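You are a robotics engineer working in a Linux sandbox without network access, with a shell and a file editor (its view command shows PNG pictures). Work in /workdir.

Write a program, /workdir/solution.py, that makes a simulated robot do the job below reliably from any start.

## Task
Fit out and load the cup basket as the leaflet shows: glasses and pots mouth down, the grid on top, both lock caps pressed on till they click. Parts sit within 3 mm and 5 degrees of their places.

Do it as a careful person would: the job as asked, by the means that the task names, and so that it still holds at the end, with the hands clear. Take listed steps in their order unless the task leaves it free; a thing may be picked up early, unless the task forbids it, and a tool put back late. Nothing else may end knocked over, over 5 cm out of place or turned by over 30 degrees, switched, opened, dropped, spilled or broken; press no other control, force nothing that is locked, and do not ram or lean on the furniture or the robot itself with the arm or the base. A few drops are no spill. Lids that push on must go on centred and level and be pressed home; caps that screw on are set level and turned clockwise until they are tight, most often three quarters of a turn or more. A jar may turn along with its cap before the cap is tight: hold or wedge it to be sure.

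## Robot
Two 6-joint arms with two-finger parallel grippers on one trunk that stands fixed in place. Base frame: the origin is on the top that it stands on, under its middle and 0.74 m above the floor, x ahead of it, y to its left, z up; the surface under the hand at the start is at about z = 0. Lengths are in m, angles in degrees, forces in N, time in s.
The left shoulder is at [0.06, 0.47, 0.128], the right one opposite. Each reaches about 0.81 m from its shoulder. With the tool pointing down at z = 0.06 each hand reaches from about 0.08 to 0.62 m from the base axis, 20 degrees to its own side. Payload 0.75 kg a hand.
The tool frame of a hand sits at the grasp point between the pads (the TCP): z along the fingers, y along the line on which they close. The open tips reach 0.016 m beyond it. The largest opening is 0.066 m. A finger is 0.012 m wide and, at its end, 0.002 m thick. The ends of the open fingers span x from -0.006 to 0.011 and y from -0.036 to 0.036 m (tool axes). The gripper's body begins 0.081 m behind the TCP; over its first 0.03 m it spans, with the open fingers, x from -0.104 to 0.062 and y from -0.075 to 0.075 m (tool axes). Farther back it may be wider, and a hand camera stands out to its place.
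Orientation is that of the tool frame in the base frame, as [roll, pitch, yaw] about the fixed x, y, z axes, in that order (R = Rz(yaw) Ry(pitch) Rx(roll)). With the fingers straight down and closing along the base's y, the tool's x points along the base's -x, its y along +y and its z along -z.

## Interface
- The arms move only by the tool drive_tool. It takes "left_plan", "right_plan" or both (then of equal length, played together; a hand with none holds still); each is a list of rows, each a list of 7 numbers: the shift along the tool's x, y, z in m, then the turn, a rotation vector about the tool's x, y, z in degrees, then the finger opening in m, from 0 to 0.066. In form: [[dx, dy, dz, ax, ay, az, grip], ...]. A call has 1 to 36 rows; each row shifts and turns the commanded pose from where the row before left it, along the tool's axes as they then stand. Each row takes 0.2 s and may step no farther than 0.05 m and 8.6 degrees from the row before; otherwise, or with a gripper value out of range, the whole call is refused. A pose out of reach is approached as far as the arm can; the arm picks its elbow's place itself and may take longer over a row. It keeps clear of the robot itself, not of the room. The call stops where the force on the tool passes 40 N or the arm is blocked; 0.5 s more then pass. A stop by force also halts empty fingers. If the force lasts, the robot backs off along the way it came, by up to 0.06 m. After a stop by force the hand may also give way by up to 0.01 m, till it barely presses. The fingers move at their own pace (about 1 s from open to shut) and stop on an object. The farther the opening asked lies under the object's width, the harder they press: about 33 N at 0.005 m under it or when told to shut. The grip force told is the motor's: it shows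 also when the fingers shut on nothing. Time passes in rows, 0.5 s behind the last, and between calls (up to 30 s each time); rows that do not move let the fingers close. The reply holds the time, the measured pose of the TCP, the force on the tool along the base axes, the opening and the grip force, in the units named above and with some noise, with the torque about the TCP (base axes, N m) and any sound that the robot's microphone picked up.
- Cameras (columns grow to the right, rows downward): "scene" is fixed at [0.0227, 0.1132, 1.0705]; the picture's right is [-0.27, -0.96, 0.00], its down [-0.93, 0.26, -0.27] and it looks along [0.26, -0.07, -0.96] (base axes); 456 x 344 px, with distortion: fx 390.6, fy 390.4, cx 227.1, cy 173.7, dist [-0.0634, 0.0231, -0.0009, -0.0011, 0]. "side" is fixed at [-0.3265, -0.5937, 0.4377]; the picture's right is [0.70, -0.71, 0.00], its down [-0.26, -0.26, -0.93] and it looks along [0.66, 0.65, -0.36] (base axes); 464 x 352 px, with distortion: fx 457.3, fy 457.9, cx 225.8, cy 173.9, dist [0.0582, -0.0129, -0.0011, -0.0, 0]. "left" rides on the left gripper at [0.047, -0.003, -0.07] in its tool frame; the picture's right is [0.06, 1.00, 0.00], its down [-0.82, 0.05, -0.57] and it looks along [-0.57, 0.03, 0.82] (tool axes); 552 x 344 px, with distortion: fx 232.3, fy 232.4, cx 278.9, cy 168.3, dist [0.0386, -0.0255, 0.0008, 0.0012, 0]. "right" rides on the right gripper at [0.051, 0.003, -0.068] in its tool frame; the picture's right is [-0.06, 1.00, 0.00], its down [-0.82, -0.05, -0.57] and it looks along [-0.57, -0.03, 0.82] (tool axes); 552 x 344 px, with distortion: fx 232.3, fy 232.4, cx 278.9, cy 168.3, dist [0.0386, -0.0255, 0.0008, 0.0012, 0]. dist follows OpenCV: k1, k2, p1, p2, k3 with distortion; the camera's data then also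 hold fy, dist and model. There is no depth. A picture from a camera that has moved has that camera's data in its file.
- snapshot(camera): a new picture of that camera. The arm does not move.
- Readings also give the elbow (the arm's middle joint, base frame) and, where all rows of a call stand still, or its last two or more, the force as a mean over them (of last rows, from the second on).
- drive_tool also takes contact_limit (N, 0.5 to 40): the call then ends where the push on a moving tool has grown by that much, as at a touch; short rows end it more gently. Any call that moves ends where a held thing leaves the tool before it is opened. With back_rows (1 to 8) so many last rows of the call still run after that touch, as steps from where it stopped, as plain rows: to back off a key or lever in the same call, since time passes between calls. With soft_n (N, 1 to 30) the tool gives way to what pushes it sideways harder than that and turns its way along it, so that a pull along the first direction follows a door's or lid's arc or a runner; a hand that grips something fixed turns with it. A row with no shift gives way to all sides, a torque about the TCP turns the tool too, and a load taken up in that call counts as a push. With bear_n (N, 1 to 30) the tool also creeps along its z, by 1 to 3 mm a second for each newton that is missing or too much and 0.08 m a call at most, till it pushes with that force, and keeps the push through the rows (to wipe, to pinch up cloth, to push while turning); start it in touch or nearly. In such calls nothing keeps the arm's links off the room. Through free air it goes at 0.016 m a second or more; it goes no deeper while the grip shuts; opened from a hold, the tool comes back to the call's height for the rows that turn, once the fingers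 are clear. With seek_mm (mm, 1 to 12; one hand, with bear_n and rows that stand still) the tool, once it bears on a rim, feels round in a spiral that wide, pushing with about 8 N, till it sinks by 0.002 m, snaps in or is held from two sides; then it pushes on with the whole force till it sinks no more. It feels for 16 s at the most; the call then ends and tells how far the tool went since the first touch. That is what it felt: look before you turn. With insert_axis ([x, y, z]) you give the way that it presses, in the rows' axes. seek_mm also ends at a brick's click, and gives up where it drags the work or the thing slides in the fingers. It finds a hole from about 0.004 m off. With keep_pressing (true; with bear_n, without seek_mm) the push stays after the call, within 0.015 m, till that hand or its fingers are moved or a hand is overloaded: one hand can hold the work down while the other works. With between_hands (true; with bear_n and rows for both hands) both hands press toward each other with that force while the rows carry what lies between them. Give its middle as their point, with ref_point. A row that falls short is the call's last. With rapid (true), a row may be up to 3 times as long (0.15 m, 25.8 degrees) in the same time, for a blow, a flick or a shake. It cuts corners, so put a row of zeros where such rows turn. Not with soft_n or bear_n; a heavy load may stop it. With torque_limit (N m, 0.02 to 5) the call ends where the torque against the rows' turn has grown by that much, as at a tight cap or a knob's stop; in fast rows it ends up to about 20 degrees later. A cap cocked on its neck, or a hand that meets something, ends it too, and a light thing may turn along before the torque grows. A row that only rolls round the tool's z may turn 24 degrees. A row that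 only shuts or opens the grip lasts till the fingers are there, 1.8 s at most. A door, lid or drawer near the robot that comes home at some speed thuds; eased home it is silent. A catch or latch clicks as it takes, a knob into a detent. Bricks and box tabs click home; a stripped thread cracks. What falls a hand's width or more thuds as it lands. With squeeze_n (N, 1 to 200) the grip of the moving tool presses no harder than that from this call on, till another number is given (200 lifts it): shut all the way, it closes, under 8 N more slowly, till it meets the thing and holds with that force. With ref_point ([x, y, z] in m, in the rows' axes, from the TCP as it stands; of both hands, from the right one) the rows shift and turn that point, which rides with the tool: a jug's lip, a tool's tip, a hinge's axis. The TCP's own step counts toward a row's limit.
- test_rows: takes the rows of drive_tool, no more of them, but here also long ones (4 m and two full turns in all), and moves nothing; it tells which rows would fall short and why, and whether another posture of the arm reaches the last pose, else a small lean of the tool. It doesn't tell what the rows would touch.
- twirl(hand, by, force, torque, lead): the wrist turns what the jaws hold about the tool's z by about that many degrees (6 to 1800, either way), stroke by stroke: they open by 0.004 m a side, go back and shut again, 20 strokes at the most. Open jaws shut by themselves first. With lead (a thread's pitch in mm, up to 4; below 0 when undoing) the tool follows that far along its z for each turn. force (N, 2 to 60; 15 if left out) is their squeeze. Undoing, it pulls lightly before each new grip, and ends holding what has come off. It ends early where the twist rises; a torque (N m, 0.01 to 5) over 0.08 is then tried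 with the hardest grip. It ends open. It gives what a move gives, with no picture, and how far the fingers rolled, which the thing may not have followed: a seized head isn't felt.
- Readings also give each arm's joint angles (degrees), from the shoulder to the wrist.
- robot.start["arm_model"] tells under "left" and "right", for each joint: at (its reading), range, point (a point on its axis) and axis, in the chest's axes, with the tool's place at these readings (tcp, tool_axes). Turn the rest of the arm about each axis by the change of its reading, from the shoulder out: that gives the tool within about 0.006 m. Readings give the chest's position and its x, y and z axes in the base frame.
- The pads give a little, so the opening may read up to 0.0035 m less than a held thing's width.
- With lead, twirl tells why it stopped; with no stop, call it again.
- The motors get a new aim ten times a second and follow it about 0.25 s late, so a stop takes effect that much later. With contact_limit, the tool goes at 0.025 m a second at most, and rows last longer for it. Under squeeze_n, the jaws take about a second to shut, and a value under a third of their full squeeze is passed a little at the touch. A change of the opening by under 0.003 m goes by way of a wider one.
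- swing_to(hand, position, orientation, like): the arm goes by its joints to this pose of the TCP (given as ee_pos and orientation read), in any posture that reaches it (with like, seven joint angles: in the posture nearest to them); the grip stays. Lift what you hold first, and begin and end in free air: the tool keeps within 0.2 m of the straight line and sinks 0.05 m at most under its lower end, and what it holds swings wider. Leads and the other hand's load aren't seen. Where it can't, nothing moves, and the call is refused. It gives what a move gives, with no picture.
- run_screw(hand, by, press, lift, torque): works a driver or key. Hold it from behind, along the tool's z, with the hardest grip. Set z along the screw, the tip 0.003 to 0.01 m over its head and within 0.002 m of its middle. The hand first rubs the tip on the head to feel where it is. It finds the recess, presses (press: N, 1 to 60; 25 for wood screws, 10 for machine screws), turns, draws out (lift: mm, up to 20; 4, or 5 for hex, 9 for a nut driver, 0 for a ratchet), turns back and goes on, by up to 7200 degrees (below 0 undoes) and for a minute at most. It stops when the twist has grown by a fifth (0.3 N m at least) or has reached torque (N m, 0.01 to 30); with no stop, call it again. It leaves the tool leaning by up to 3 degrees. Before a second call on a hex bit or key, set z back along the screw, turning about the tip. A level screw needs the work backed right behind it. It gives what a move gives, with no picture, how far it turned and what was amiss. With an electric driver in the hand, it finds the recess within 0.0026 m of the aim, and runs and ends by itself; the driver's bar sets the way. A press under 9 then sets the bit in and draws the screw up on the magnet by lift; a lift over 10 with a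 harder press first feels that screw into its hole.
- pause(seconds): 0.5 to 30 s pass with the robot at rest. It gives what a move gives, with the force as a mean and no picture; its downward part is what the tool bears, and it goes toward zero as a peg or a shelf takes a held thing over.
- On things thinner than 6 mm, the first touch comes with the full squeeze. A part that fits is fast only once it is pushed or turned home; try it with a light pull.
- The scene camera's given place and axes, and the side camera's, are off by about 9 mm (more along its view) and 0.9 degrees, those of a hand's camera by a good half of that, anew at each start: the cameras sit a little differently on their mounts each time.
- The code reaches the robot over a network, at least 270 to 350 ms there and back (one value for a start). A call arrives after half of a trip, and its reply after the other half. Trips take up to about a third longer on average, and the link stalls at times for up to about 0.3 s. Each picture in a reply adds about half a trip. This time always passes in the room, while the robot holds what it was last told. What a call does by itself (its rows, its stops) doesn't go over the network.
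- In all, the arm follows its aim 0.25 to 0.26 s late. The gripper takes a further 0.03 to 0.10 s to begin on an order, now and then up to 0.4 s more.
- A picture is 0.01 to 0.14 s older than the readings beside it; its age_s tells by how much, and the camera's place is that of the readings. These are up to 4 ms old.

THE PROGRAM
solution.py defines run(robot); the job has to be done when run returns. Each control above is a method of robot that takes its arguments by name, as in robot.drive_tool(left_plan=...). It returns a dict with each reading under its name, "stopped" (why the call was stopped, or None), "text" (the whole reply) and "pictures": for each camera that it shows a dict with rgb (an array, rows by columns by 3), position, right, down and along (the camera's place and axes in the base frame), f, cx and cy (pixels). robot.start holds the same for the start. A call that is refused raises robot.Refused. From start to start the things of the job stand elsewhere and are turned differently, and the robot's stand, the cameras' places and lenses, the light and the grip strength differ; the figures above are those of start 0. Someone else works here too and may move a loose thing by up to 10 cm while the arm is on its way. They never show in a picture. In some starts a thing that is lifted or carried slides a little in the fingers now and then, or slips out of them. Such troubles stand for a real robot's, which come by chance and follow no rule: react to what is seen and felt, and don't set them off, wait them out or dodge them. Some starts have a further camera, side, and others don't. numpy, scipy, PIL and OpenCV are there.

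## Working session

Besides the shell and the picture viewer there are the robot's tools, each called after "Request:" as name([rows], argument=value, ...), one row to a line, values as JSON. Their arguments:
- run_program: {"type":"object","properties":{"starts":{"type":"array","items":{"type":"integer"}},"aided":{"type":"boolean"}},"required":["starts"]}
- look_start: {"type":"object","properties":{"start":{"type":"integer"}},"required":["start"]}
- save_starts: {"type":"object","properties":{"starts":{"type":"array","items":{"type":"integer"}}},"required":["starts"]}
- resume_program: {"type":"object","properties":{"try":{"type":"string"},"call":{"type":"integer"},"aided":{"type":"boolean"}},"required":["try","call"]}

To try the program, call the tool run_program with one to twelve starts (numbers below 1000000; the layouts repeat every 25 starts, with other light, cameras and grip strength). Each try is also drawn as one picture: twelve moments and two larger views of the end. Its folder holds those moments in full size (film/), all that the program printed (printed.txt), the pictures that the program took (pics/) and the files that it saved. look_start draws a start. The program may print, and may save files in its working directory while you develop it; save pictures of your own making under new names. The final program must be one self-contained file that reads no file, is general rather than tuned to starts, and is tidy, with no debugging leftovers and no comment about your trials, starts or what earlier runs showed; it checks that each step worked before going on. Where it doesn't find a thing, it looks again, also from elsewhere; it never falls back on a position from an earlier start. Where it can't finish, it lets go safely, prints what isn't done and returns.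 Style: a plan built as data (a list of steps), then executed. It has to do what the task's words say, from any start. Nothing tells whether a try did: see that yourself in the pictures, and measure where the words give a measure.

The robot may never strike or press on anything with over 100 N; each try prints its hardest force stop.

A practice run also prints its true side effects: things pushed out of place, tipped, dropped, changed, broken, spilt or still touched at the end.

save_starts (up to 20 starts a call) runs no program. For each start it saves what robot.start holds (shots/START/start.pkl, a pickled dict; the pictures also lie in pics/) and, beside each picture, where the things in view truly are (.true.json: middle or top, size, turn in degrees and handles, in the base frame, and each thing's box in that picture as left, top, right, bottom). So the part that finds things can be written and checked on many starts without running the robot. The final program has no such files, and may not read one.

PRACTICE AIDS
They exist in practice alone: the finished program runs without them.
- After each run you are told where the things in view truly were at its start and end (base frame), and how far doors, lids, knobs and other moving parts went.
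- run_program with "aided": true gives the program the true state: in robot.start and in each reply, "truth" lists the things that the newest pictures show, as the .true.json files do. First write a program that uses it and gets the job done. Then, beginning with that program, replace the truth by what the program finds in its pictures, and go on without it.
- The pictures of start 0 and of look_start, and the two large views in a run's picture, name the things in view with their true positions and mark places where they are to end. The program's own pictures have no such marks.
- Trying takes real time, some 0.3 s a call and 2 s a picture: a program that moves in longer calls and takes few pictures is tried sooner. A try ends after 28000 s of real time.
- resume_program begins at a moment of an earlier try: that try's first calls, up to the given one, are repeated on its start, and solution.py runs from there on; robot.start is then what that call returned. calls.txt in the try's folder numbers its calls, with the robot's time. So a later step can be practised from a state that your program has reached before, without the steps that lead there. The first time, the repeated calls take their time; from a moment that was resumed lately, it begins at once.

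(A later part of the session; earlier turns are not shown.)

View /workdir/runs/052_start182/film.png

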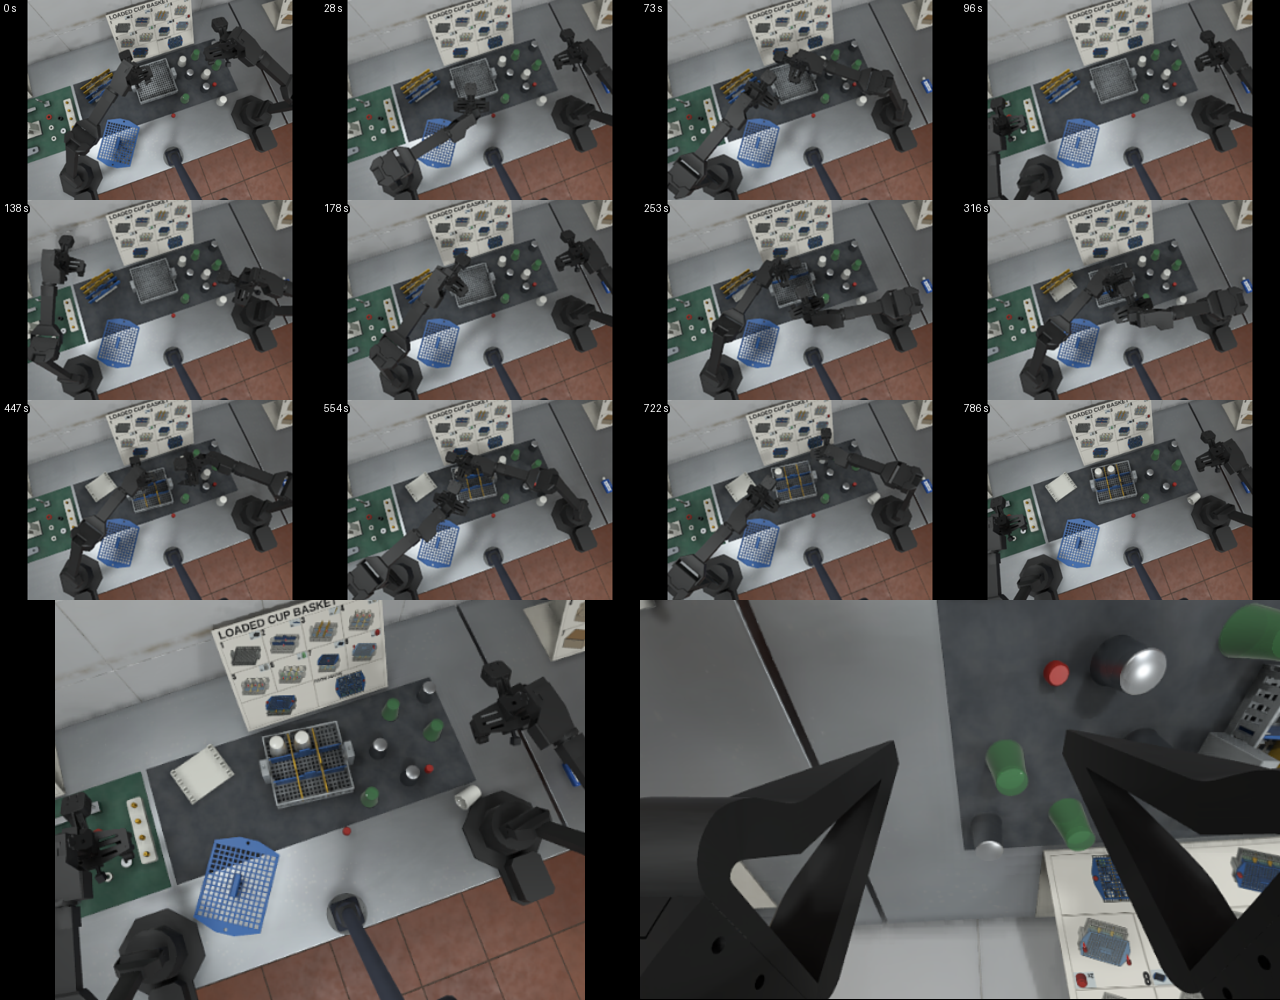

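View /workdir/runs/052_start23/film.png

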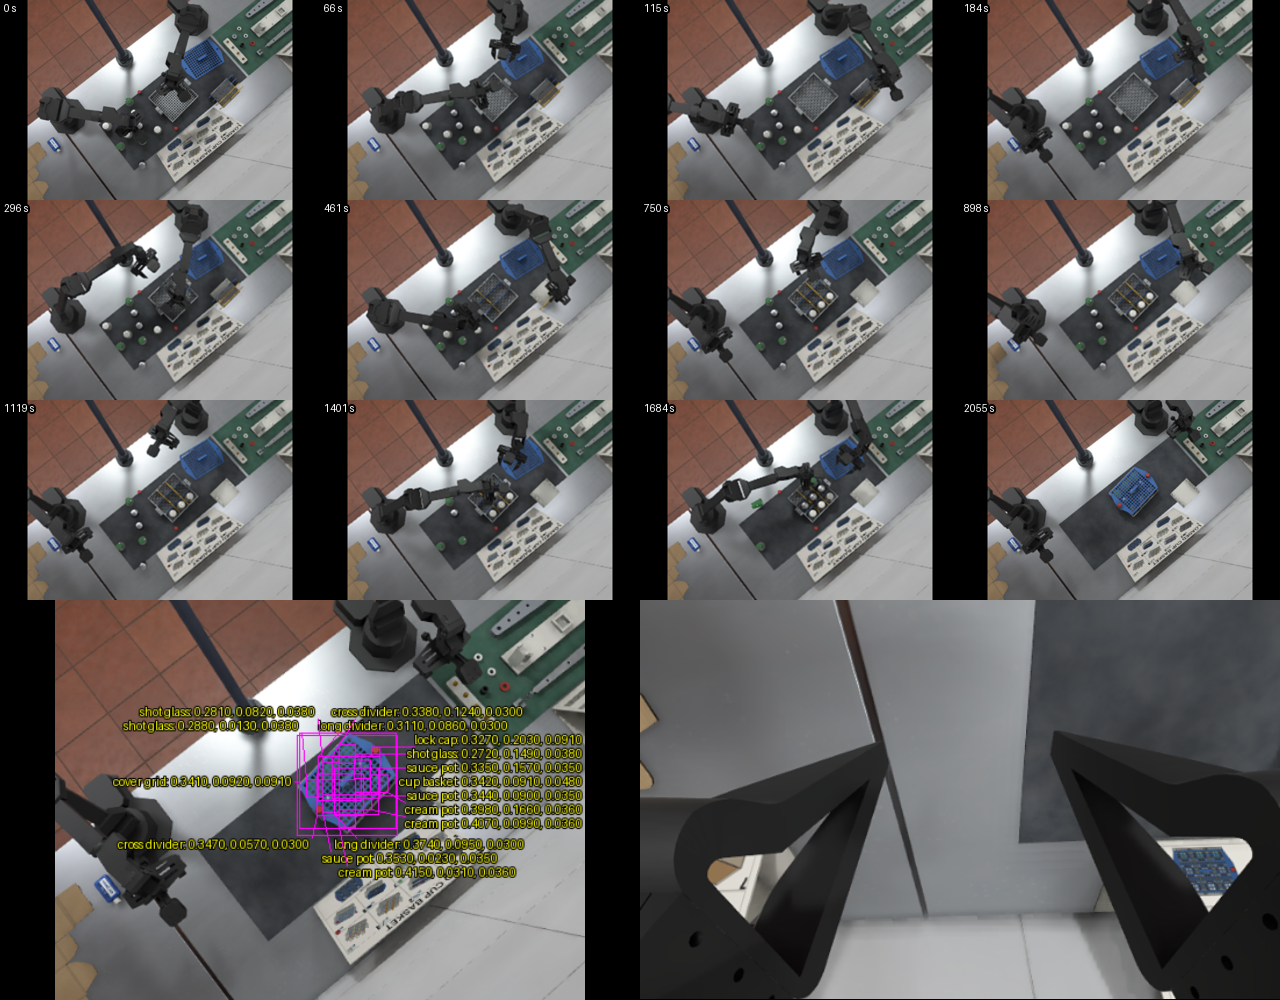

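```bash
cd /workdir && cat src/g_job.py
```

```text
# ---------------------------------------------------------------- the job

# A part and its place in the basket, whose x runs from post to post and whose y points to the back row.
Step = namedtuple('Step', 'shape x y z turn')

PLAN = (
    [Step(LONG_DIVIDER, 0, y, FLOOR, 0) for y in (32, -32)]
    + [Step(CROSS_DIVIDER, x, 0, FLOOR, 90) for x in (34, -34)]
    + [Step(CREAM_POT, x, 64, CUP_SEAT, 0) for x in (-68, 0, 68)]
    + [Step(SAUCE_POT, x, 0, CUP_SEAT, 0) for x in (-68, 0, 68)]
    + [Step(GLASS, x, -64, CUP_SEAT, 0) for x in (-68, 0, 68)]
    + [Step(GRID, 0, 0, POST_TOP, 0)]
    + [Step(CAP, x, 0, POST_TOP + GRID_PLATE, 0) for x in (-PIN_X, PIN_X)])

ATTEMPTS = 24
SURVEYS = 3
# A divider goes in one end first: its slide along, its height over the rim and its tilt in degrees.
DIVIDER_WAY_IN = ((-2, 4, 0), (-2, 4, 3), (-2, 0, 3), (2, 0, 3), (2, -6, 0), (0, -9, 0))
PRESS_FORCE = 34.0
SLIDE_LIMIT = 42.0

Move = namedtuple('Move', 'cost arm thing take leave')


def place_of(step):
    return shift(step.x, step.y, step.z) @ turn(Z, step.turn)


def sits_right(step, frame, resets):
    """Whether a pose in the basket is the step's place. A grid or cap that is down on the pins is centred by them.

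    A cup is held to a margin for the error of measurement, which shrinks each time that the cup has been set anew.
    """
    error = inv(place_of(step)) @ frame
    swivel = 0 if isinstance(step.shape, Round) else wrapped(bearing(error[:, 0]), 180)
    play = min(2.1 + 0.4 * resets, 2.9) if step.shape in CUPS else 2.9 if step.shape in DIVIDERS else 10
    aside = norm(carry(error, 0.75 * step.shape.height * Z if step.shape in CUPS else 0 * Z)[:2])
    return aside < play and -4 < error[2, 3] < 2.6 and tilt(error) < 4 and abs(swivel) < 2


class Job(Bench):
    """Takes the parts to their places."""

    def __init__(self, robot):
        super().__init__(robot)
        self.home = None
        self.doubted = None
        self.tried = []
        self.rejected = []
        self.stops = []
        self.origins = {}
        self.misfit = False

    # ------------------------------------------------------------ choosing moves

    def takes(self, things, room=3.0):
        """The moves, as yet without an end, with which a free hand can take one of the things."""
        moves = []
        for thing, arm in itertools.product(things, [arm for arm in self.arms if not arm.load]):
            cloud = cloud_of(self.standing(but=thing))
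            holds = [(cost, best_hold(arm, thing.shape, thing.frame, grip, cloud, taking=True, room=room))
                     for cost, grip in grips_of(thing)]
            moves += [Move(cost + take.cost + 15 * self.tries(take), arm, thing, take, None)
                      for cost, take in holds if take]
        return moves

    def tries(self, hold):
        """How often the hand has been sent to this very hold."""
        twists = [to_twist(inv(tool) @ hold.frame @ hold.tool) for tool in self.tried]
        return sum(norm(twist / (1, 1, 1, 15, 15, 15)) < 10 for twist in twists)

    def best_move(self, takes, goal):
        """The easiest of these takes that can end at the goal; None if there is none."""
        moves = []
        for move in takes:
            cloud = cloud_of(self.standing(but=move.thing))
            leave = best_hold(move.arm, move.thing.shape, goal, move.take.tool, cloud, taking=False)
            if leave:
                moves.append(move._replace(cost=move.cost + leave.cost, leave=leave))
        return min(moves, key=lambda move: move.cost, default=None)

    def hindrances(self, things):
        """The other round parts that crowd one of the things, the nearest first."""
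        gaps = {other: clearance(things, cloud_of([other])) for other in self.loose
                if isinstance(other.shape, Round) and other not in things}
        return sorted((other for other in gaps if gaps[other] < 30), key=gaps.get)

    def free_spots(self, shape):
        """Poses at which a part could stand free on the table; first those between the arms and not used before."""
        cloud = cloud_of(self.standing())
        spots = sorted(lattice(range(110, 480, 30), range(-330, 331, 30), (TABLE,)),
                       key=lambda spot: norm(spot - 200 * X) + 60 * sum(norm(spot - old) < 50 for old in self.stops))
        return (shift(*spot) for spot in spots if clearance([Thing(shape, shift(*spot))], cloud) > 38)

    def relay_move(self, takes, goal):
        """A move that stands a part where the goal can be reached from.

        A fallen part is stood up first, by way of its side if need be.
        """
        shape, fallen = takes[0].thing.shape, [move for move in takes if not upright(move.thing.frame)]
        spots = list(self.free_spots(shape))
        options = [(spot, goal) for spot in spots]
        if fallen:
            options = [(spot @ stance, spot) for stances in ([shift()], shape.fallen[::3])
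                       for spot in spots[::3] for stance in stances]
        for frame, onward in options:
            move = self.best_move(fallen or takes, frame)
            if move and self.best_move(self.takes([Thing(shape, frame)]), onward):
                return move
        return None

    def leave_hold(self, arm, goal):
        """How the arm can leave its load at the goal as it holds it now; None if it can't."""
        return best_hold(arm, arm.load.shape, goal, inv(arm.load.frame), cloud_of(self.standing()), taking=False)

    def slide_to(self, offset):
        """A way to slide the basket to so many mm from where it first stood; None if there is none."""
        slide = shift(*self.home + offset - self.basket.frame[:2, 3])
        others = cloud_of(self.fixed + self.rack + self.loose + [self.leaflet])
        path = [Thing(BASKET, shift(*share * slide[:2, 3]) @ self.basket.frame) for share in (0.25, 0.5, 0.75, 1)]
        if clearance(path, others) < min(clearance([self.basket], others) - 1, 12):
            return None
        moves = [move._replace(leave=move.take._replace(frame=slide @ move.take.frame))
                 for move in self.takes([self.basket]) if move.arm.reaches(slide @ move.take.frame @ move.take.tool)]
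        return min(moves, key=lambda move: move.cost, default=None)

    def slide_move(self, step, holders):
        """The slide that brings the step's place within reach of an (arm, grip) pair; None if there is none."""
        others = cloud_of(self.fixed + self.rack + self.loose + [self.leaflet])
        carried = cloud_of([self.basket] + self.contents())
        holders = {(arm, grip.tobytes()): (arm, grip) for arm, grip in holders}.values()
        offsets = lattice(range(-150, 151, 10), range(-150, 151, 10))
        for offset in sorted(offsets[norm(offsets, axis=1) < (SLIDE_LIMIT if step.shape in CUPS else 150)], key=norm):
            slide = shift(*self.home + offset - self.basket.frame[:2, 3])
            goal, cloud = slide @ self.basket.frame @ place_of(step), np.vstack([others, carry(slide, carried)])
            if any(best_hold(arm, step.shape, goal, grip, cloud, taking=False, spare=15) for arm, grip in holders):
                move = self.slide_to(offset)
                if move:
                    return move
        return None

    def make_way(self, things):
        """A slide of the basket away from one of the things, which it hems in; None if there is none."""
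        bearings = [bearing((self.basket.frame - thing.frame)[:, 3]) + degrees for degrees in (0, 30, -30, 60, -60)
                    for thing in things if 110 < apart(thing.frame, self.basket.frame) < 190 + thing.shape.radius]
        offsets = [self.basket.frame[:2, 3] - self.home + 40 * turn(Z, degrees)[:2, 0] for degrees in bearings]
        return next(filter(None, map(self.slide_to, offsets)), None)

    # ------------------------------------------------------------ handling

    def watch(self, arm, shape, holds):
        """Set the other hand where it sees the basket and is out of the way of these holds."""
        hand, leave = hand_shape(round(WIDE)), holds[-1]
        reserved = [Thing(hand, shift(z=rise) @ hold.frame @ hold.tool) for hold in holds for rise in (0, 60, 120)]
        reserved += [Thing(hand, hold.frame @ hold.tool @ LOOK_BACK) for hold in holds[:-1]]
        reserved.append(Thing(shape, shift(z=SAFE_HEIGHT - leave.frame[2, 3]) @ leave.frame))
        heading = bearing(leave.frame[:, 1]) if shape in DIVIDERS else None
        watcher = self.other(arm)
        target = carry(self.basket.frame, (75 if shape is CAP else 45) * Z)
        tool = viewpoint(watcher, target, 290, 36 if shape is GRID else 46, self.standing() + reserved, heading)
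        if norm(to_twist(inv(watcher.tool) @ tool) / (1, 1, 1, 5, 5, 5)) > 25:
            if apart(arm.tool, self.basket.frame) < 300:
                self.rest(arm)
            self.go(watcher, tool)

    def grasp(self, move):
        """Close the fingers on a thing, looking at it on the way down; returns it as the hand holds it."""
        arm, shape, hold, looks = move.arm, move.thing.shape, move.take, []
        covers = [thing for thing in self.standing(but=move.thing) if thing.shape is not RACK]
        slack = resting_slack(hold.frame)
        self.tried.append(hold.frame @ hold.tool)
        if shape in DIVIDERS:
            self.aim_camera(arm, carry(hold.frame, 25 * Z), 230, 62, bearing(hold.frame[:, 1]))
            looks.append(arm.snap())
        self.go(arm, hold.frame @ hold.tool @ LOOK_BACK)
        looks.append(arm.snap())
        self.loose = [thing for thing in self.loose if thing is not move.thing]
        if isinstance(shape, Perforated):
            thing = track_mesh(looks[0], shape, hold.frame, covers)
        else:
            guesses = nudged(hold.frame, 24 if shape in DIVIDERS else 12, 12, 1.2)
            thing = fit(looks, shape, best_of(looks, shape, guesses, covers), slack, covers)
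        if presence(looks, thing, covers) < 0.25:
            raise Trouble(f'the {shape.name} is not where it was')
        self.confirm_room(looks[-1], thing, hold)
        up = thing.frame[:3, 2] if shape is GRID else Z
        above = shift(*up * (14 + max((cloud_of([thing]) - carry(thing.frame @ hold.tool, PAD)) @ up)))
        arm.opening = hold.opening
        arm.settle(above @ thing.frame @ hold.tool, 3, pace=14)
        looks.append(arm.snap())
        frame = best_of(looks, shape, nudged(thing.frame, 4, 4, 1), covers)
        frame = fit(looks, shape, frame, slack, covers, spans=(8 if shape in DIVIDERS else 5, 4, 3, 2)).frame
        thing = fit(looks[-1:], shape, frame, slack / 10, covers, spans=(3, 2))
        if presence(looks[-1:], thing, covers) < 0.25:
            raise Trouble(f'the {shape.name} is not where it was')
        if shape is CAP and self.upset:
            self.confirm_stance(looks, thing, covers)
        arm.settle(above @ thing.frame @ hold.tool, 1.5)
        arm.settle(thing.frame @ hold.tool, 1.0)
        arm.grip(0)
        if not arm.holds(shape):
            raise Trouble(f'the fingers missed the {shape.name}')
        off_centre = carry(inv(arm.tool) @ thing.frame @ hold.tool, PAD) - PAD
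        return Thing(shape, shift(*off_centre * (1, 0, 1)) @ inv(hold.tool))

    def confirm_room(self, shot, thing, hold):
        """See that no cup has been put where the fingers are to go."""
        hand = Thing(hand_shape(round(hold.opening)), thing.frame @ hold.tool)
        for cup in self.sighted([shot], hand.frame[:2, 3], {other.shape for other in self.loose} & set(CUPS), span=70):
            if not overlaps(cup, [thing] + self.standing()) and clearance([hand], cloud_of([cup])) < 3:
                self.doubted = cup.frame
                raise Trouble(f'a {cup.shape.name} has been put next to the {thing.shape.name}')

    def confirm_stance(self, looks, thing, covers):
        """From afar a cap looks much the same whichever way it rests; close pictures tell."""
        frames = itertools.islice(scan(looks, thing.shape, self.stances(thing.shape), thing.middle[:2], 0), 12)
        seen = max(filter(None, (identify(looks, thing.shape, frame, covers) for frame in [thing.frame, *frames])),
                   key=lambda option: option.quality, default=None)
        if seen is None:
            raise Trouble(f'the {thing.shape.name} is not made out')
        if seen.frame[:, 2] @ thing.frame[:, 2] < 0.95:
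            self.loose, self.doubted = self.loose + [seen], None
            raise Trouble(f'the {thing.shape.name} rests otherwise than it seemed')

    def pick(self, move):
        self.doubted, self.misfit = move.thing.frame, False
        if tilt(move.thing.frame) < 3 and apart(move.thing.frame, self.basket.frame) > 140:
            self.origins[move.thing.shape] = move.thing.frame
        move.arm.load = self.grasp(move)
        move.arm.creep(shift(z=move.thing.shape.grip.entry + 4) @ move.arm.tool, pace=6)
        self.doubted = None
        self.clear_shoulder(move.arm)

    def clear_shoulder(self, arm):
        if fouls_shoulder(arm, arm.bulk(arm.tool)[1:], 4):
            aside = sidestep(arm, shift(z=25) @ arm.tool, cloud_of(self.around(arm)))
            arm.creep(shift(z=20) @ arm.tool, aside, pace=8)

    def slide_basket(self, move):
        arm, slide = move.arm, move.leave.frame @ inv(move.take.frame)
        self.rest(self.other(arm))
        self.grasp(move)
        arm.creep(slide @ arm.tool, pace=3)
        arm.relax()
        self.basket.frame = slide @ self.basket.frame
        self.let_go(arm)
        self.find_basket()

    def measure_load(self, arm, at_basket=True):
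        """Find anew how the part sits in the fingers."""
        shape = arm.load.shape
        if not arm.holds(shape):
            raise Trouble(f'the {shape.name} has slipped')
        shots = self.look(arm, arm.bulk(arm.tool)[1:]) if at_basket else [arm.snap()]
        pivot, swing = carry(inv(arm.load.frame), PAD), 0 if shape is CAP else 180
        along = 7.5 if isinstance(shape, Round) else 15
        slides = lattice(around_zero(-along, along, 1.5), (0,), around_zero(-12, 6, 1.5))
        slack = (2, 0.3, 2, 8, 5 + swing / 5, 0.01 if isinstance(shape, Round) else 8)

        def found_near(swung):
            frames = np.concatenate([slid(twisted(arm.tool @ arm.load.frame, np.r_[0, 0, 0, angle * Y], pivot), slides)
                                     for angle in swung + around_zero(-swing, swing, 20)])
            if at_basket:
                return self.measure(shots, shape, frames, slack, pivot)
            return max((fit(shots, shape, frame, slack, spans=(4, 3, 2), pivot=pivot)
                        for frame in (frames[0], best_of(shots, shape, frames))), key=lambda thing: thing.quality)

        found = found_near(0)
        if found.quality < 0.45:
            swung = max((found_near(share * swing) for share in (-3.5, -1.8, 1.8, 3.5)),
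                        key=lambda thing: thing.quality)
            found = swung if swung.quality > 0.6 else found
        if found.quality < 0.35:
            raise Trouble(f'the {shape.name} is not made out in the fingers')
        arm.load.frame = inv(arm.tool) @ found.frame

    def miss(self, arm, place):
        """Measure how far the load lies from a pose in the basket, as a twist."""
        self.measure_load(arm)
        return to_twist(inv(self.basket.frame @ place) @ arm.tool @ arm.load.frame)

    def put(self, arm, place):
        """Lower the load into its place in the basket."""
        shape, grip = arm.load.shape, arm.load.shape.grip

        def tool_at(height, along=0, degrees=0):
            return self.basket.frame @ place @ shift(along, 0, height) @ turn(Y, degrees) @ inv(arm.load.frame)

        def line_up(height):
            for _ in range(4):
                if apart(arm.drawn_in(tool_at(height)), tool_at(height)) > 0.5:
                    raise Trouble(f'the place of the {shape.name} is out of reach')
                arm.settle(tool_at(height), 0.6, arm.load.frame[:3, 3])
                miss = self.miss(arm, place)
                if np.all(abs(miss[:2]) + (0, abs(miss[5]) * shape.radius / 1000) < grip.play) and abs(miss[4]) < 30:
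                    return

        def goes_in():
            line_up(grip.entry + 4)
            way = DIVIDER_WAY_IN if shape in DIVIDERS else ((0, -8, 0),)
            arm.creep(*[tool_at(grip.entry + height, along, degrees) for along, height, degrees in way], pace=2)
            miss = self.miss(arm, place)
            return miss[2] + abs(miss[4]) * shape.radius / 1000 < grip.entry - 3

        def lands():
            line_up(4)
            arm.creep(tool_at(-1.5), pace=3)
            return apart(arm.tool @ arm.load.frame, self.basket.frame @ place) < 1.2

        if shape is GRID:
            self.go(arm, tool_at(grip.entry + 60))
            if self.far_look(arm, arm.bulk(arm.tool)[1:])[1] is None:
                raise Trouble('the basket is not made out')
            self.measure_load(arm)
        self.go(arm, tool_at(grip.entry + 24))
        self.measure_load(arm)
        if shape in CUPS:
            arm.settle(tool_at(grip.entry + 4), 1.2, arm.load.frame[:3, 3])
            self.measure_load(arm)
            any(lands() for _ in range(4))
        elif not any(goes_in() for _ in range(3)):
            self.misfit = shape not in DIVIDERS
            raise Trouble(f'the {shape.name} does not go in')
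        elif shape is CAP:
            self.press(arm, tool_at(2))
        else:
            arm.creep(tool_at(-1.5), pace=3)

    def press(self, arm, tool):
        """Push down from the pose, a little harder each time, till the cap has clicked; then ease off."""
        for depth in range(0, 40, 2):
            heard = arm.follow([shift(z=-depth) @ tool])
            clicked = 'snap' in heard or 'click' in heard
            if clicked or arm.force[2] > PRESS_FORCE:
                break
        if clicked:
            arm.follow([shift(z=-depth - 2) @ tool])
        else:
            print('A lock cap was pressed on, but no click was heard.')
        arm.relax()

    def set_down(self, arm, frame):
        """Stand the load on the table."""
        above = shift(z=26 if arm.load.shape is GRID else 50) @ frame @ inv(arm.load.frame)
        self.stops.append(np.r_[frame[:2, 3], TABLE])
        self.rest(self.other(arm))
        self.go(arm, sidestep(arm, above, cloud_of(self.around(arm))))
        arm.creep(above, pace=8)
        with contextlib.suppress(Trouble):
            self.measure_load(arm, at_basket=False)
            arm.settle(shift(z=16) @ frame @ inv(arm.load.frame), 1)
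        arm.creep(shift(z=-4) @ frame @ inv(arm.load.frame), pace=2)
        self.loose.append(Thing(arm.load.shape, frame))
        self.let_go(arm)

    def let_go(self, arm):
        arm.load = None
        arm.grip(min(arm.width + RELEASE + 1, WIDE))
        arm.creep(shift(z=45) @ arm.tool, pace=7)
        arm.grip(WIDE)

    def check(self, arm, steps):
        """Measure parts in their places. One that does not sit right counts as loose, one that is not there as lost."""
        shots = self.look(arm, [Thing(step.shape, self.basket.frame @ place_of(step)) for step in steps])
        faults = []
        for step in steps:
            self.fitted.pop(step, None)
            guesses = nudged(self.basket.frame @ place_of(step), 7.5, 7.5, 1.5)
            part = self.measure(shots, step.shape, guesses, (2, 2, 0.2 if step.shape in CUPS else 2, 20, 20, 20))
            if presence(shots, part, [self.basket] + self.contents()) < 0.5:
                faults.append(f'a {step.shape.name} is not made out in its place')
            elif not sits_right(step, inv(self.basket.frame) @ part.frame, self.rejected.count(step)):
                self.loose.append(part)
                self.rejected.append(step)
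                faults.append(f'a {step.shape.name} does not sit right')
            else:
                self.fitted[step] = Thing(step.shape, inv(self.basket.frame) @ part.frame)
                if step.shape is GRID:
                    self.basket = Thing(COVERED_BASKET, part.frame @ inv(place_of(step)))
        if faults:
            raise Trouble(', '.join(faults))

    def audit(self, steps):
        """Look into the basket from both sides and check these steps."""
        for arm in sorted(self.arms, key=lambda arm: apart(arm.tool, self.basket.frame)):
            self.aim_camera(arm, carry(self.basket.frame, 45 * Z), 270, 54)
        self.check(self.arms[0], steps)

    # ------------------------------------------------------------ steps

    def fetch(self, step):
        """Pick up a part for the step, or bring it or the basket within reach first."""
        things = [thing for thing in self.loose if thing.shape is step.shape]
        things = [thing for thing in things if apart(thing.frame, self.basket.frame) < 120] or things
        if not things:
            raise Trouble(f'no {step.shape.name} is found')
        goal, takes = self.basket.frame @ place_of(step), self.takes(things)
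        ready = [move for move in takes if upright(move.thing.frame)]
        move = self.best_move(ready, goal)
        if move:
            self.watch(move.arm, step.shape, [move.take, move.leave])
            if step.shape is GRID:
                self.look_from(move.arm, shift(z=GRID.grip.entry + 24) @ move.leave.frame @ move.leave.tool)
            self.pick(move)
            self.deliver(move.arm, step, move.leave)
            return
        move = ready and step.shape is not CAP and self.slide_move(step, [(move.arm, move.take.tool) for move in ready])
        takes = takes or self.takes(self.hindrances(things)[:1])
        move = move if takes else self.make_way(things)
        if move:
            self.slide_basket(move)
            return
        takes = takes or self.takes([thing for thing in things if thing.shape in CUPS], room=-3)
        move = takes and isinstance(takes[0].thing.shape, Round) and self.relay_move(takes, goal)
        if not move:
            raise Trouble(f'the {step.shape.name} or its place is out of reach')
        self.rest(self.other(move.arm))
        self.pick(move)
        self.set_down(move.arm, move.leave.frame)

    def deliver(self, arm, step, hold):
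        self.put(arm, inv(self.basket.frame) @ hold.frame)
        self.let_go(arm)
        self.check(arm, [step])

    def advance(self, step):
        """Do what comes next for the step, from the state that things are in.

        A slide of the basket may shift the cups in it, so they are checked last thing before the grid is taken.
        """
        self.basket.frame = levelled(self.basket.frame, TABLE)
        arm = next((arm for arm in self.arms if arm.load), None)
        if arm is None:
            strayed = step.shape in CUPS and norm(self.basket.frame[:2, 3] - self.home) > SLIDE_LIMIT + 4
            move = strayed and self.slide_to(np.zeros(2))
            if move:
                self.slide_basket(move)
            if step.shape is GRID:
                self.audit([done for done in self.fitted if done.shape in CUPS])
            self.fetch(step)
            return
        suits = arm.load.shape is step.shape and not self.misfit
        hold = suits and self.leave_hold(arm, self.basket.frame @ place_of(step))
        if hold:
            self.watch(arm, step.shape, [hold])
            self.deliver(arm, step, hold)
            return
        move = suits and step.shape not in (GRID, CAP) and self.slide_move(step, [(arm, inv(arm.load.frame))])
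        if move:
            self.slide_basket(move)
        else:
            self.put_aside(arm)

    def put_aside(self, arm):
        """Put the load back where it came from, or else wherever it can stand or lie."""
        shape, origin = arm.load.shape, self.origins.get(arm.load.shape)
        vacant = origin is not None and clearance([Thing(shape, origin)], cloud_of(self.loose + [self.basket])) > 3
        spots = list(self.free_spots(shape))
        lying = [spot @ stance for spot in spots for stance in shape.fallen[::3]]
        frames = [origin] * bool(vacant) + spots + lying
        hold = next(filter(None, (self.leave_hold(arm, frame) for frame in frames)), None)
        if hold is None:
            raise Trouble(f'there is no room for the {shape.name}')
        self.set_down(arm, hold.frame)

    def back_off(self, arm):
        """Let go of what is not held properly, and rise into free air."""
        if arm.load and not arm.holds(arm.load.shape):
            arm.load, self.doubted, self.last_fall = None, arm.tool, arm.tool
        if arm.load is None and arm.opening == 0:
            arm.grip(min(arm.width + RELEASE + 1, WIDE))
        self.clear_shoulder(arm)
        rise = SAFE_HEIGHT - lowest(arm.bulk(arm.tool))
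        if rise > 10:
            arm.creep(shift(z=rise) @ arm.tool, pace=6)
        if arm.load is None and arm.opening < WIDE:
            arm.grip(WIDE)

    def uncover(self, step):
        """Take up a grid that lies askew on the basket or on something else."""
        grid = step.shape is GRID and GRID in self.missing() and self.seek_grid()
        if grid and sits_right(step, inv(self.basket.frame) @ grid.frame, 0):
            self.audit([step])
        elif grid:
            self.loose.append(grid)
            self.doubted = None
        takes = self.takes([thing for thing in self.loose if thing.shape is GRID and thing.frame[2, 3] > TABLE + 6])
        if takes:
            move = min(takes, key=lambda move: move.cost)
            self.rest(self.other(move.arm))
            self.pick(move)
            self.misfit = True

    def recover(self, step):
        """Get clear after trouble and see where things stand now."""
        for arm in self.arms:
            self.back_off(arm)
        self.uncover(step)
        self.find_basket()
        doubts = [] if self.doubted is None else [self.doubted]
        self.loose = [thing for thing in self.loose if all(apart(thing.frame, doubt) > 130 for doubt in doubts)]
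        if self.upset:
            self.rummage()
        for doubt in doubts if self.missing() else ():
            self.inspect(doubt[:2, 3], self.missing())
        self.doubted = None
        if step.shape in self.missing() and not any(arm.load for arm in self.arms):
            with contextlib.suppress(Trouble):
                self.audit([step])
        if self.missing() and self.vain_surveys < SURVEYS:
            self.survey()

    def execute(self, plan):
        """Always work on the first step that is not done, till all are done or one has used up its attempts."""
        attempts, troubled = dict.fromkeys(plan, ATTEMPTS), False
        while True:
            step = next((step for step in plan if step not in self.fitted), None)
            if step is None or not attempts[step]:
                return
            attempts[step] -= 1
            try:
                if self.home is None:
                    self.calibrate()
                    self.home = self.basket.frame[:2, 3]
                    self.survey()
                elif troubled:
                    self.recover(step)
                else:
                    self.advance(step)
                troubled = False
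            except Trouble as trouble:
                print(f'Trouble: {trouble}.')
                troubled = True

    def withdraw(self):
        """Set down what is still held, and take the hands clear."""
        for arm in self.arms * 3:
            try:
                self.back_off(arm)
                if arm.load:
                    self.put_aside(arm)
                self.rest(arm)
            except Trouble as trouble:
                print(f'Trouble: {trouble}.')


def run(robot):
    job = Job(robot)
    try:
        job.execute(PLAN)
    finally:
        job.withdraw()
    for step in PLAN:
        if step not in job.fitted:
            print(f'Not done: the {step.shape.name} at x = {step.x:.0f}, y = {step.y:.0f} mm in the basket.')
```

```bash
cd /workdir && cat runs/052_start23/printed.txt; echo ------; cat runs/052_start182/printed.txt; wc src/*
```

```text
Trouble: the right arm stopped: stopped in row 9 (right hand): the held thing left the tool; the commanded pose is now the measured one.
Trouble: the left arm stopped: stopped in row 8 (left hand): the held thing left the tool; the commanded pose is now the measured one.
------
Trouble: the right arm stopped: stopped in row 7 (right hand): the held thing left the tool; the commanded pose is now the measured one.
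Trouble: the cream pot or its place is out of reach.
Trouble: the cream pot or its place is out of reach.
Trouble: the cream pot or its place is out of reach.
Trouble: the cream pot or its place is out of reach.
Trouble: the cream pot or its place is out of reach.
Trouble: the cream pot or its place is out of reach.
Trouble: the cream pot or its place is out of reach.
Trouble: the cream pot or its place is out of reach.
Trouble: the cream pot or its place is out of reach.
Trouble: the cream pot or its place is out of reach.
Trouble: the cream pot or its place is out of reach.
Trouble: the cream pot or its place is out of reach.
Not done: the cream pot at x = 68, y = 64 mm in the basket.
Not done: the sauce pot at x = -68, y = 0 mm in the basket.
Not done: the sauce pot at x = 0, y = 0 mm in the basket.
Not done: the sauce pot at x = 68, y = 0 mm in the basket.
Not done: the shot glass at x = -68, y = -64 mm in the basket.
Not done: the shot glass at x = 0, y = -64 mm in the basket.
Not done: the shot glass at x = 68, y = -64 mm in the basket.
Not done: the grid at x = 0, y = 0 mm in the basket.
Not done: the lock cap at x = -113, y = 0 mm in the basket.
Not done: the lock cap at x = 113, y = 0 mm in the basket.
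    99    304   2378 src/a_geometry.py
   246   1712  12242 src/b_shapes.py
   374   2521  19645 src/c_vision.py
   216   1211  10647 src/d_arm.py
   143   1025   7868 src/e_planner.py
   435   2746  23171 src/f_bench.py
   555   3119  27976 src/g_job.py
  2068  12638 103927 total
```

```bash
cd /workdir && cat src/d_arm.py src/e_planner.py
```

```text
# ---------------------------------------------------------------- arms

DOWN = np.diag([-1.0, 1.0, -1.0])
TOOL_AXES = np.array([[0, 0, 1], [0, 1, 0], [-1, 0, 0]], float)
PAD = np.array([3.0, 0.0, 10.0])
WIDE = 66.0
WRIST_REACH = 590.0
JOINT_LOW = np.radians([-170, 12, 0, -100, 12, -165])
JOINT_HIGH = np.radians([170, 175, 155, 100, 121, 165])


def leaning(degrees):
    """A tool pointing down, its fingers swung forward along x by that much."""
    return spin(-Y * np.radians(degrees)) @ DOWN


class Arm:
    """One arm. Its joints read a little off and trail their command; both are made up for here."""

    def __init__(self, robot, name, pair):
        self.robot, self.name, self.pair = robot, name, pair
        start = robot.start
        model = start['arm_model'][name]
        shoulder, elbow, wrist, tcp = 1000 * np.array([model['point'][i] for i in (1, 3, 5)] + [model['tcp']])
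        self.links = norm([elbow - shoulder, wrist - elbow, tcp - wrist], axis=1)
        self.shoulder = shoulder + 1000 * np.array(start['chest position'])
        self.side = np.sign(self.shoulder[1])
        self.offsets = np.zeros(6)
        self.trim = np.zeros(6)
        self.drift = shift()
        self.load = None
        self.opening = WIDE
        self.note(start)
        self.aim, self.aim_known = self.tool, False
        self.mount = self.told_mount = inv(self.tool) @ Shot.told_frame(start['pictures'][name])

    def note(self, reply):
        rotation = Rotation.from_euler('xyz', reply[f'{self.name}_orientation'], degrees=True).as_matrix()
        self.joints = self.inverse(self.drift @ pose(rotation, 1000 * np.array(reply[f'{self.name}_ee_pos'])))
        self.width = 1000 * reply[f'{self.name}_grip_width']
        self.force = np.array(reply[f'{self.name}_force'])

    def displace(self, offset):
        """Take the whole arm to stand that far from where it was thought to."""
        self.shoulder = self.shoulder + offset
        self.drift, self.aim = shift(*offset) @ self.drift, shift(*offset) @ self.aim

    def holds(self, shape):
        return max(shape.grip.width - 7, 1) < self.width < 1.17 * shape.grip.width + 3.5

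    @property
    def tool(self):
        return self.forward(self.joints + self.offsets)

    def bulk(self, tool):
        """The hand and its load as things, with the tool at the given pose."""
        if self.load is None:
            return [Thing(hand_shape(round(self.opening)), tool)]
        shape = self.load.shape
        return [Thing(hand_shape(round(shape.grip.width)), tool), Thing(shape, tool @ self.load.frame)]

    def forward(self, joints):
        waist, lift, bend, roll, pitch, twirl = joints
        upper = spin(Z * waist) @ spin(-Y * lift)
        fore = upper @ spin(Y * bend)
        hand = fore @ spin(X * roll) @ spin(Y * pitch) @ spin(X * twirl)
        return pose(hand @ TOOL_AXES, self.shoulder + self.links @ [upper[:, 0], fore[:, 0], hand[:, 0]])

    def wrist(self, tool):
        """The wrist's place, from the shoulder."""
        return tool[:3, 3] - self.links[2] * tool[:3, 2] - self.shoulder

    def inverse(self, tool):
        upper, fore, _ = self.links
        wrist = self.wrist(tool)
        bend = np.arccos(np.clip((wrist @ wrist - upper ** 2 - fore ** 2) / (2 * upper * fore), -1, 1))
        lift = np.arctan2(wrist[2], norm(wrist[:2])) + np.arctan2(fore * np.sin(bend), upper + fore * np.cos(bend))
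        waist = np.arctan2(wrist[1], wrist[0])
        rest = (spin(Z * waist) @ spin(Y * (bend - lift))).T @ tool[:3, :3] @ TOOL_AXES.T
        return np.array([waist, lift, bend, np.arctan2(rest[1, 0], -rest[2, 0]),
                         np.arccos(np.clip(rest[0, 0], -1, 1)), np.arctan2(rest[0, 1], rest[0, 2])])

    def reaches(self, tool, spare=0.0):
        wrist = self.wrist(tool)
        if norm(wrist) > WRIST_REACH - spare or norm(wrist[:2]) < 120:
            return False
        joints, body = self.inverse(tool) - self.offsets, carry(tool, -110 * Z) - self.shoulder
        meets_base = body[2] < 100 and norm(body[:2]) < 135 + 45 * min(abs(joints[5]), 1) + min(180 - tilt(tool), 20)
        return not meets_base and np.all((JOINT_LOW < joints) & (joints < JOINT_HIGH))

    def drawn_in(self, tool):
        """The pose, brought toward the shoulder as far as is needed to reach it."""
        wrist = self.wrist(tool)
        allowed = np.sqrt((WRIST_REACH + 5) ** 2 - wrist[2] ** 2)
        return shift(*wrist[:2] * min(0, allowed / norm(wrist[:2]) - 1)) @ tool

    def lag(self, joints, ways):
        """How far each joint trails its command when it moves the given way (-1 to 1)."""
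        reach = norm(self.wrist(self.forward(joints))[:2]) / 500
        sag = np.array([0, 1.35 * reach - 0.18, -0.55, 0, -0.05, 0])
        friction = np.array([0.1, 0.86 * reach - 0.05, 0.35, 0.1, 0.15, 0.1])
        return np.radians(sag + friction * ways) + self.trim

    def resync(self):
        """Give the robot a command that is known exactly."""
        aim = inv(self.drift) @ self.drawn_in(self.forward(self.joints + self.lag(self.joints, np.zeros(6))))
        angles = Rotation.from_matrix(aim[:3, :3]).as_euler('xyz', degrees=True).round(1)
        position = (aim[:3, 3] / 1000).round(4)
        try:
            reply = self.robot.swing_to(hand=self.name, position=position.tolist(), orientation=angles.tolist())
        except self.robot.Refused:
            return
        for arm in self.pair:
            arm.note(reply)
        self.aim = self.drift @ pose(Rotation.from_euler('xyz', angles, degrees=True).as_matrix(), 1000 * position)
        self.aim_known = not reply['stopped']

    def drive(self, aims):
        """Send commanded poses, one per row; returns the replies' text."""
        heard, aims = '', list(aims)
        while aims:
            rows = []
            while aims and len(rows) < 36:
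                twist = to_twist(inv(self.aim) @ aims[0])
                excess = max(norm(twist[:3]) / 45, norm(twist[3:]) / 140)
                if excess > 1:
                    twist /= np.ceil(excess)
                else:
                    aims.pop(0)
                metres, degrees = (twist[:3] / 1000).round(4), np.degrees(twist[3:] / 1000).round(2)
                self.aim = self.aim @ pose(spin(np.radians(degrees)), 1000 * metres)
                rows.append([*metres.tolist(), *degrees.tolist(), round(float(self.opening) / 1000, 4)])
            try:
                reply = self.robot.drive_tool(**{f'{self.name}_plan': rows})
                for arm in self.pair:
                    arm.note(reply)
                heard += reply['text']
                problem = reply['stopped'] or ('out of reach' in reply['text'] and 'a pose was out of reach')
            except self.robot.Refused as refusal:
                problem = str(refusal)
            if problem:
                self.aim = self.forward(self.joints + self.lag(self.joints, np.zeros(6)))
                self.aim_known = False
                raise Trouble(f'the {self.name} arm stopped: {problem}')
        return heard

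    def follow(self, tools):
        """Take the tool through poses, one per row, leading each joint by its lag."""
        path = [self.joints] + [self.inverse(self.drawn_in(tool)) - self.offsets for tool in tools]
        return self.drive([self.forward(joints + self.lag(joints, np.tanh((joints - path[max(i - 3, 0)]) / 0.0015)))
                           for i, joints in enumerate(path[1:])])

    def creep(self, *stations, pace=4.0):
        """Go straight to each of some poses close by, at so many mm a row."""
        tools = []
        for start, end in zip((self.tool, *stations), stations):
            twist = to_twist(inv(start) @ end)
            count = 1 + int(max(norm(twist[:3]), norm(twist[3:]) / 8) / pace)
            tools += [start @ from_twist(twist * (i + 1) / count) for i in range(count)]
        return self.follow(tools)

    def settle(self, tool, within, point=PAD, pace=4.0):
        """Creep to a pose till a point of the tool frame is within so many mm of where it should be."""
        tool = self.drawn_in(tool)
        for count in range(8):
            self.creep(tool, pace=pace)
            miss = np.r_[carry(tool, point) - carry(self.tool, point), to_twist(tool @ inv(self.tool))[3:]]
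            if norm(miss * (1, 1, 0.25, 0.02, 0.02, 0.06)) < within:
                return
            if count and norm(miss[:3]) > max(16 - 2 * count, 7):
                raise Trouble(f'something is in the way of the {self.name} hand')
            self.trim = np.clip(self.trim + 0.35 * (self.inverse(tool) - self.offsets - self.joints), -0.012, 0.012)

    def relax(self):
        """Stop pushing, and stay where the tool has got to."""
        self.creep(self.tool)

    def grip(self, opening):
        self.opening = opening
        self.drive([self.aim] * 3)

    def snap(self):
        picture = self.robot.snapshot(camera=self.name)['pictures'][self.name]
        self.joints = self.inverse(self.drift @ Shot.told_frame(picture) @ inv(self.told_mount))
        shot = Shot(picture, self.tool @ self.mount)
        shot.block_fingers(self.tool, self.width)
        return shot

    def fit_mount(self, pictures):
        """Find how the camera truly sits on the hand, from the fingers in its pictures."""
        mount = self.told_mount
        shots = [Shot(picture, mount) for picture in pictures]
        fingers = finger_shape(self.width)
        steps = np.r_[0:13:1.5, -12:0:1.5]
        frame = best_of(shots, fingers, [shift(*mount[:3, :3] @ step) for step in lattice(steps, steps, steps * 1.3)])
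        found = fit(shots, fingers, frame, (3, 3, 3, 6, 6, 6), spans=(6, 4, 3, 2, 2), pivot=mount[:3, 3])
        if found.quality < 0.6:
            raise Trouble(f'the {self.name} fingers are not made out')
        self.mount = inv(found.frame) @ mount

    def fit_offsets(self, views, basket):
        """Find the joints' offsets from (joint readings, basket seen from the tool) pairs.

        Returns the basket's pose and the worst misfit.
        """
        def misfits(values):
            frame = inv(basket @ from_twist(np.r_[values[6:8], 0, 0, 0, values[8]]))
            return np.concatenate([
                to_twist(frame @ self.forward(joints + values[:6] / 1000) @ seen) * (1, 1, 1, 0.1, 0.1, 0.2)
                for joints, seen in views] + [0.3 * values / (6, 6, 6, 40, 40, 40, 200, 200, 200)])

        best = least_squares(misfits, np.zeros(9), method='lm', max_nfev=60)
        self.offsets = best.x[:6] / 1000
        return basket @ from_twist(np.r_[best.x[6:8], 0, 0, 0, best.x[8]]), abs(best.fun[:-9]).max()


# ---------------------------------------------------------------- planning

SAFE_HEIGHT = 112.0
SHOULDER_ROOM = 125.0
RELEASE = 7.0
LOOK_BACK = shift(0, 25, -120)
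LEANS = (0, 10, -10, 20, -20, 28, 35)
RIGHTING_LEANS = (35, 45, -45, 55, -55, 65, 80, -80, 92, -92, 110, -110, 125, -130, 140)

# A way to hold a part: the part's pose, turned to suit, the tool's pose in the part's frame, and the fingers' opening.
Hold = namedtuple('Hold', 'cost frame tool opening')


def cloud_of(things):
    return np.vstack([carry(thing.frame, thing.shape.cloud) for thing in things])


def lowest(things):
    return min(carry(thing.frame, thing.shape.corners)[:, 2].min() for thing in things)


def clearance(things, cloud):
    """How far the things keep from a cloud of points, up to 40 mm."""
    least = 40.0
    for thing in things:
        low, high = thing.shape.boxes.transpose(1, 0, 2)
        local = (cloud - thing.frame[:3, 3]) @ thing.frame[:3, :3]
        local = local[np.all((low.min(0) - 40 < local) & (local < high.max(0) + 40), axis=1), None]
        outside = np.maximum(low - local, local - high)
        least = (norm(np.maximum(outside, 0), axis=2) + np.minimum(outside.max(2), 0)).min(initial=least)
    return least


def fouls_shoulder(arm, things, spare=0.0):
    """Whether one of the things would catch on the arm's own shoulder when it is raised."""
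    return any(norm(cloud_of([thing])[:, :2] - arm.shoulder[:2], axis=1).min() < SHOULDER_ROOM + spare
               for thing in things)


def sidestep(arm, tool, cloud):
    """The tool pose, shifted if need be to take the load out from under the shoulder and clear of the cloud."""
    if not fouls_shoulder(arm, arm.bulk(tool)[1:], 4):
        return tool
    options = [shift(*offset) @ tool for offset in lattice(range(-90, 91, 10), range(-90, 91, 10))]
    return max((option for option in options if not fouls_shoulder(arm, arm.bulk(option)[1:], 8)),
               key=lambda option: min(clearance(arm.bulk(option), cloud), 20) - apart(option, tool) / 5)


def joint_path(arm, stations):
    """Poses a row apart that lead through the stations, given as joint angles."""
    tools = []
    for start, end in zip(stations, stations[1:]):
        marks = [arm.forward(joints) for joints in np.linspace(start, end, 5)]
        twists = np.array([to_twist(inv(a) @ b) for a, b in zip(marks, marks[1:])])
        rows = max(norm(twists[:, :3], axis=1).sum() / 28, norm(twists[:, 3:], axis=1).sum() / 100)
        shares = np.linspace(0, 1, int(np.ceil(rows - 0.001)) + 1)[1:]
        shares -= 0.06 * np.sin(2 * np.pi * shares)
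        tools += [arm.forward(start + share * (end - start)) for share in shares]
    return tools


def route(arm, goal, cloud):
    """The freest way to the goal. Longer ways pass over everything that may stand on the table."""
    ends = [arm.tool, arm.drawn_in(goal)]
    margins = np.array([min(clearance(arm.bulk(tool), cloud), 22) - 2 for tool in ends])
    floor = min(SAFE_HEIGHT, *(lowest(arm.bulk(tool)) for tool in ends))

    def station(tool, height, tuck):
        wrist, own = arm.wrist(tool)[:2], arm.inverse(tool)
        raised = arm.drawn_in(shift(z=max(0, height - lowest(arm.bulk(tool)))) @ tool)
        joints = arm.inverse(shift(*-wrist * np.clip(tuck, 0, max(norm(wrist) - 220, 0)) / norm(wrist)) @ raised)
        return np.clip(np.unwrap([own, joints], axis=0)[1], np.minimum(JOINT_LOW, own), np.maximum(JOINT_HIGH, own))

    def freedom(tool):
        bulk, distances = arm.bulk(tool), np.array([apart(tool, end) for end in ends])
        if lowest(bulk) < (SAFE_HEIGHT if distances.min() > 45 else floor) - 8:
            return 0
        share = (clearance(bulk, cloud) + 3) / max(min(20, *(margins + distances / 10)) + 3, 0.1)
        return min(share, 0.5) if fouls_shoulder(arm, bulk[1:]) else share

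    best = (0.35, None)
    for height, tuck in [(0, 0)] + list(itertools.product((SAFE_HEIGHT, 160, 220), (0, 40, 100, 180))):
        first, last = ([station(tool, height, min(tuck, 30)), station(tool, height, tuck)] for tool in ends)
        tools = joint_path(arm, [arm.inverse(ends[0]), *first, *last[::-1], arm.inverse(ends[1])])
        best = max(best, (min(map(freedom, tools), default=1), tools), key=lambda option: option[0])
        if best[0] >= 1:
            break
    if best[1] is None:
        raise Trouble(f'the {arm.name} arm has no free way')
    return best[1]


def viewpoint(arm, target, distance, dip, things, heading=None):
    """A free tool pose whose camera looks at the target from about that distance, dip and heading."""
    radial = bearing(target - arm.shoulder)
    cloud = cloud_of(things)
    tall = [thing for thing in things if thing.shape in (LEAFLET, MAST)]
    options = lattice(radial + arm.side * np.arange(-48, 85, 12), range(30, 91, 8),
                      distance * np.array([0.85, 1, 1.15, 1.3, 1.5]), (17, 25))
    off_heading = options[:, 0] - radial if heading is None else 2 * wrapped(options[:, 0] - heading, 180)
    costs = (off_heading / 40) ** 2 + (((options[:, 1:] - (dip, distance, 17)) / (12, 45, 8)) ** 2).sum(1)
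    for azimuth, slope, length, off_axis in options[np.argsort(costs + abs(options[:, 0] - radial) / 60)]:
        rotation = spin(Z * np.radians(azimuth)) @ leaning(90 - slope - off_axis)
        eye = target - length * rotation @ spin(-Y * np.radians(off_axis)) @ Z
        tool = pose(rotation, eye - rotation @ arm.mount[:3, 3])
        if (arm.reaches(tool) and lowest(arm.bulk(tool)) > SAFE_HEIGHT and clearance(arm.bulk(tool), cloud) > 38
                and not hidden(eye, target + lattice((-40, 40), (-40, 40), (0,)), tall).all()):
            return tool
    raise Trouble(f'the {arm.name} hand has no view of {target.round()}')


def grips_of(thing):
    """The (cost, tool pose in the thing's frame) pairs with which a thing may be taken."""
    points, leans, shortfalls = thing.shape.grip.points, LEANS, (0,)
    if isinstance(thing.shape, Round) and not upright(thing.frame):
        points, leans, shortfalls = np.outer((0.65, 0.8, 0.4, 0.2), thing.shape.height * Z), RIGHTING_LEANS, (0, 2.5)
    return [(3 * rank + 4 * short, shift(*point) @ pose(leaning(lean)) @ shift(*-PAD - short * Z))
            for (rank, point), lean, short in itertools.product(enumerate(points), leans, shortfalls)]


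def best_hold(arm, shape, frame, grip, cloud, taking, spare=0.0, room=3.0):
    """The best turn of a grip for taking a part from a pose or leaving it there; None if none will do."""
    width, holds = shape.width_at(carry(grip, PAD)), []
    openings = [shape.grip.opening if taking else width + RELEASE]
    if taking and shape in CUPS:
        openings = [*openings * (room > 0), width + 5]
    for degrees, opening in itertools.product(shape.turns, openings):
        hand, turned = hand_shape(round(opening)), frame @ turn(Z, degrees)
        tool = turned @ grip
        raised = shift(z=shape.grip.entry + 4) @ tool
        closes_level = abs(tool[2, 1]) < (0.6 if shape is GRID else 0.3)
        if closes_level and arm.reaches(raised, spare) and arm.reaches(tool) and lowest([Thing(hand, tool)]) > 0:
            away = arm.drawn_in(tool @ LOOK_BACK if taking else shift(z=20) @ raised)
            gap = clearance([Thing(hand, tool)], cloud)
            if gap > room and arm.reaches(away, -10) and clearance([Thing(hand, raised), Thing(hand, away)], cloud) > 8:
                joints = arm.inverse(raised)
                slant = ((180 - tilt(tool)) / 20) ** 2 + 100 * tool[2, 1] ** 2
                strain = (2 if shape is GRID else 0.6) / joints[2] ** 2 + 0.2 / joints[4] ** 2 + joints[5] ** 2 / 3
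                tightness = 60 / (gap + 3 - room) + openings[0] - opening
                holds.append(Hold(tightness + slant + strain, turned, grip, opening))
    return min(holds, key=lambda hold: hold.cost, default=None)
```

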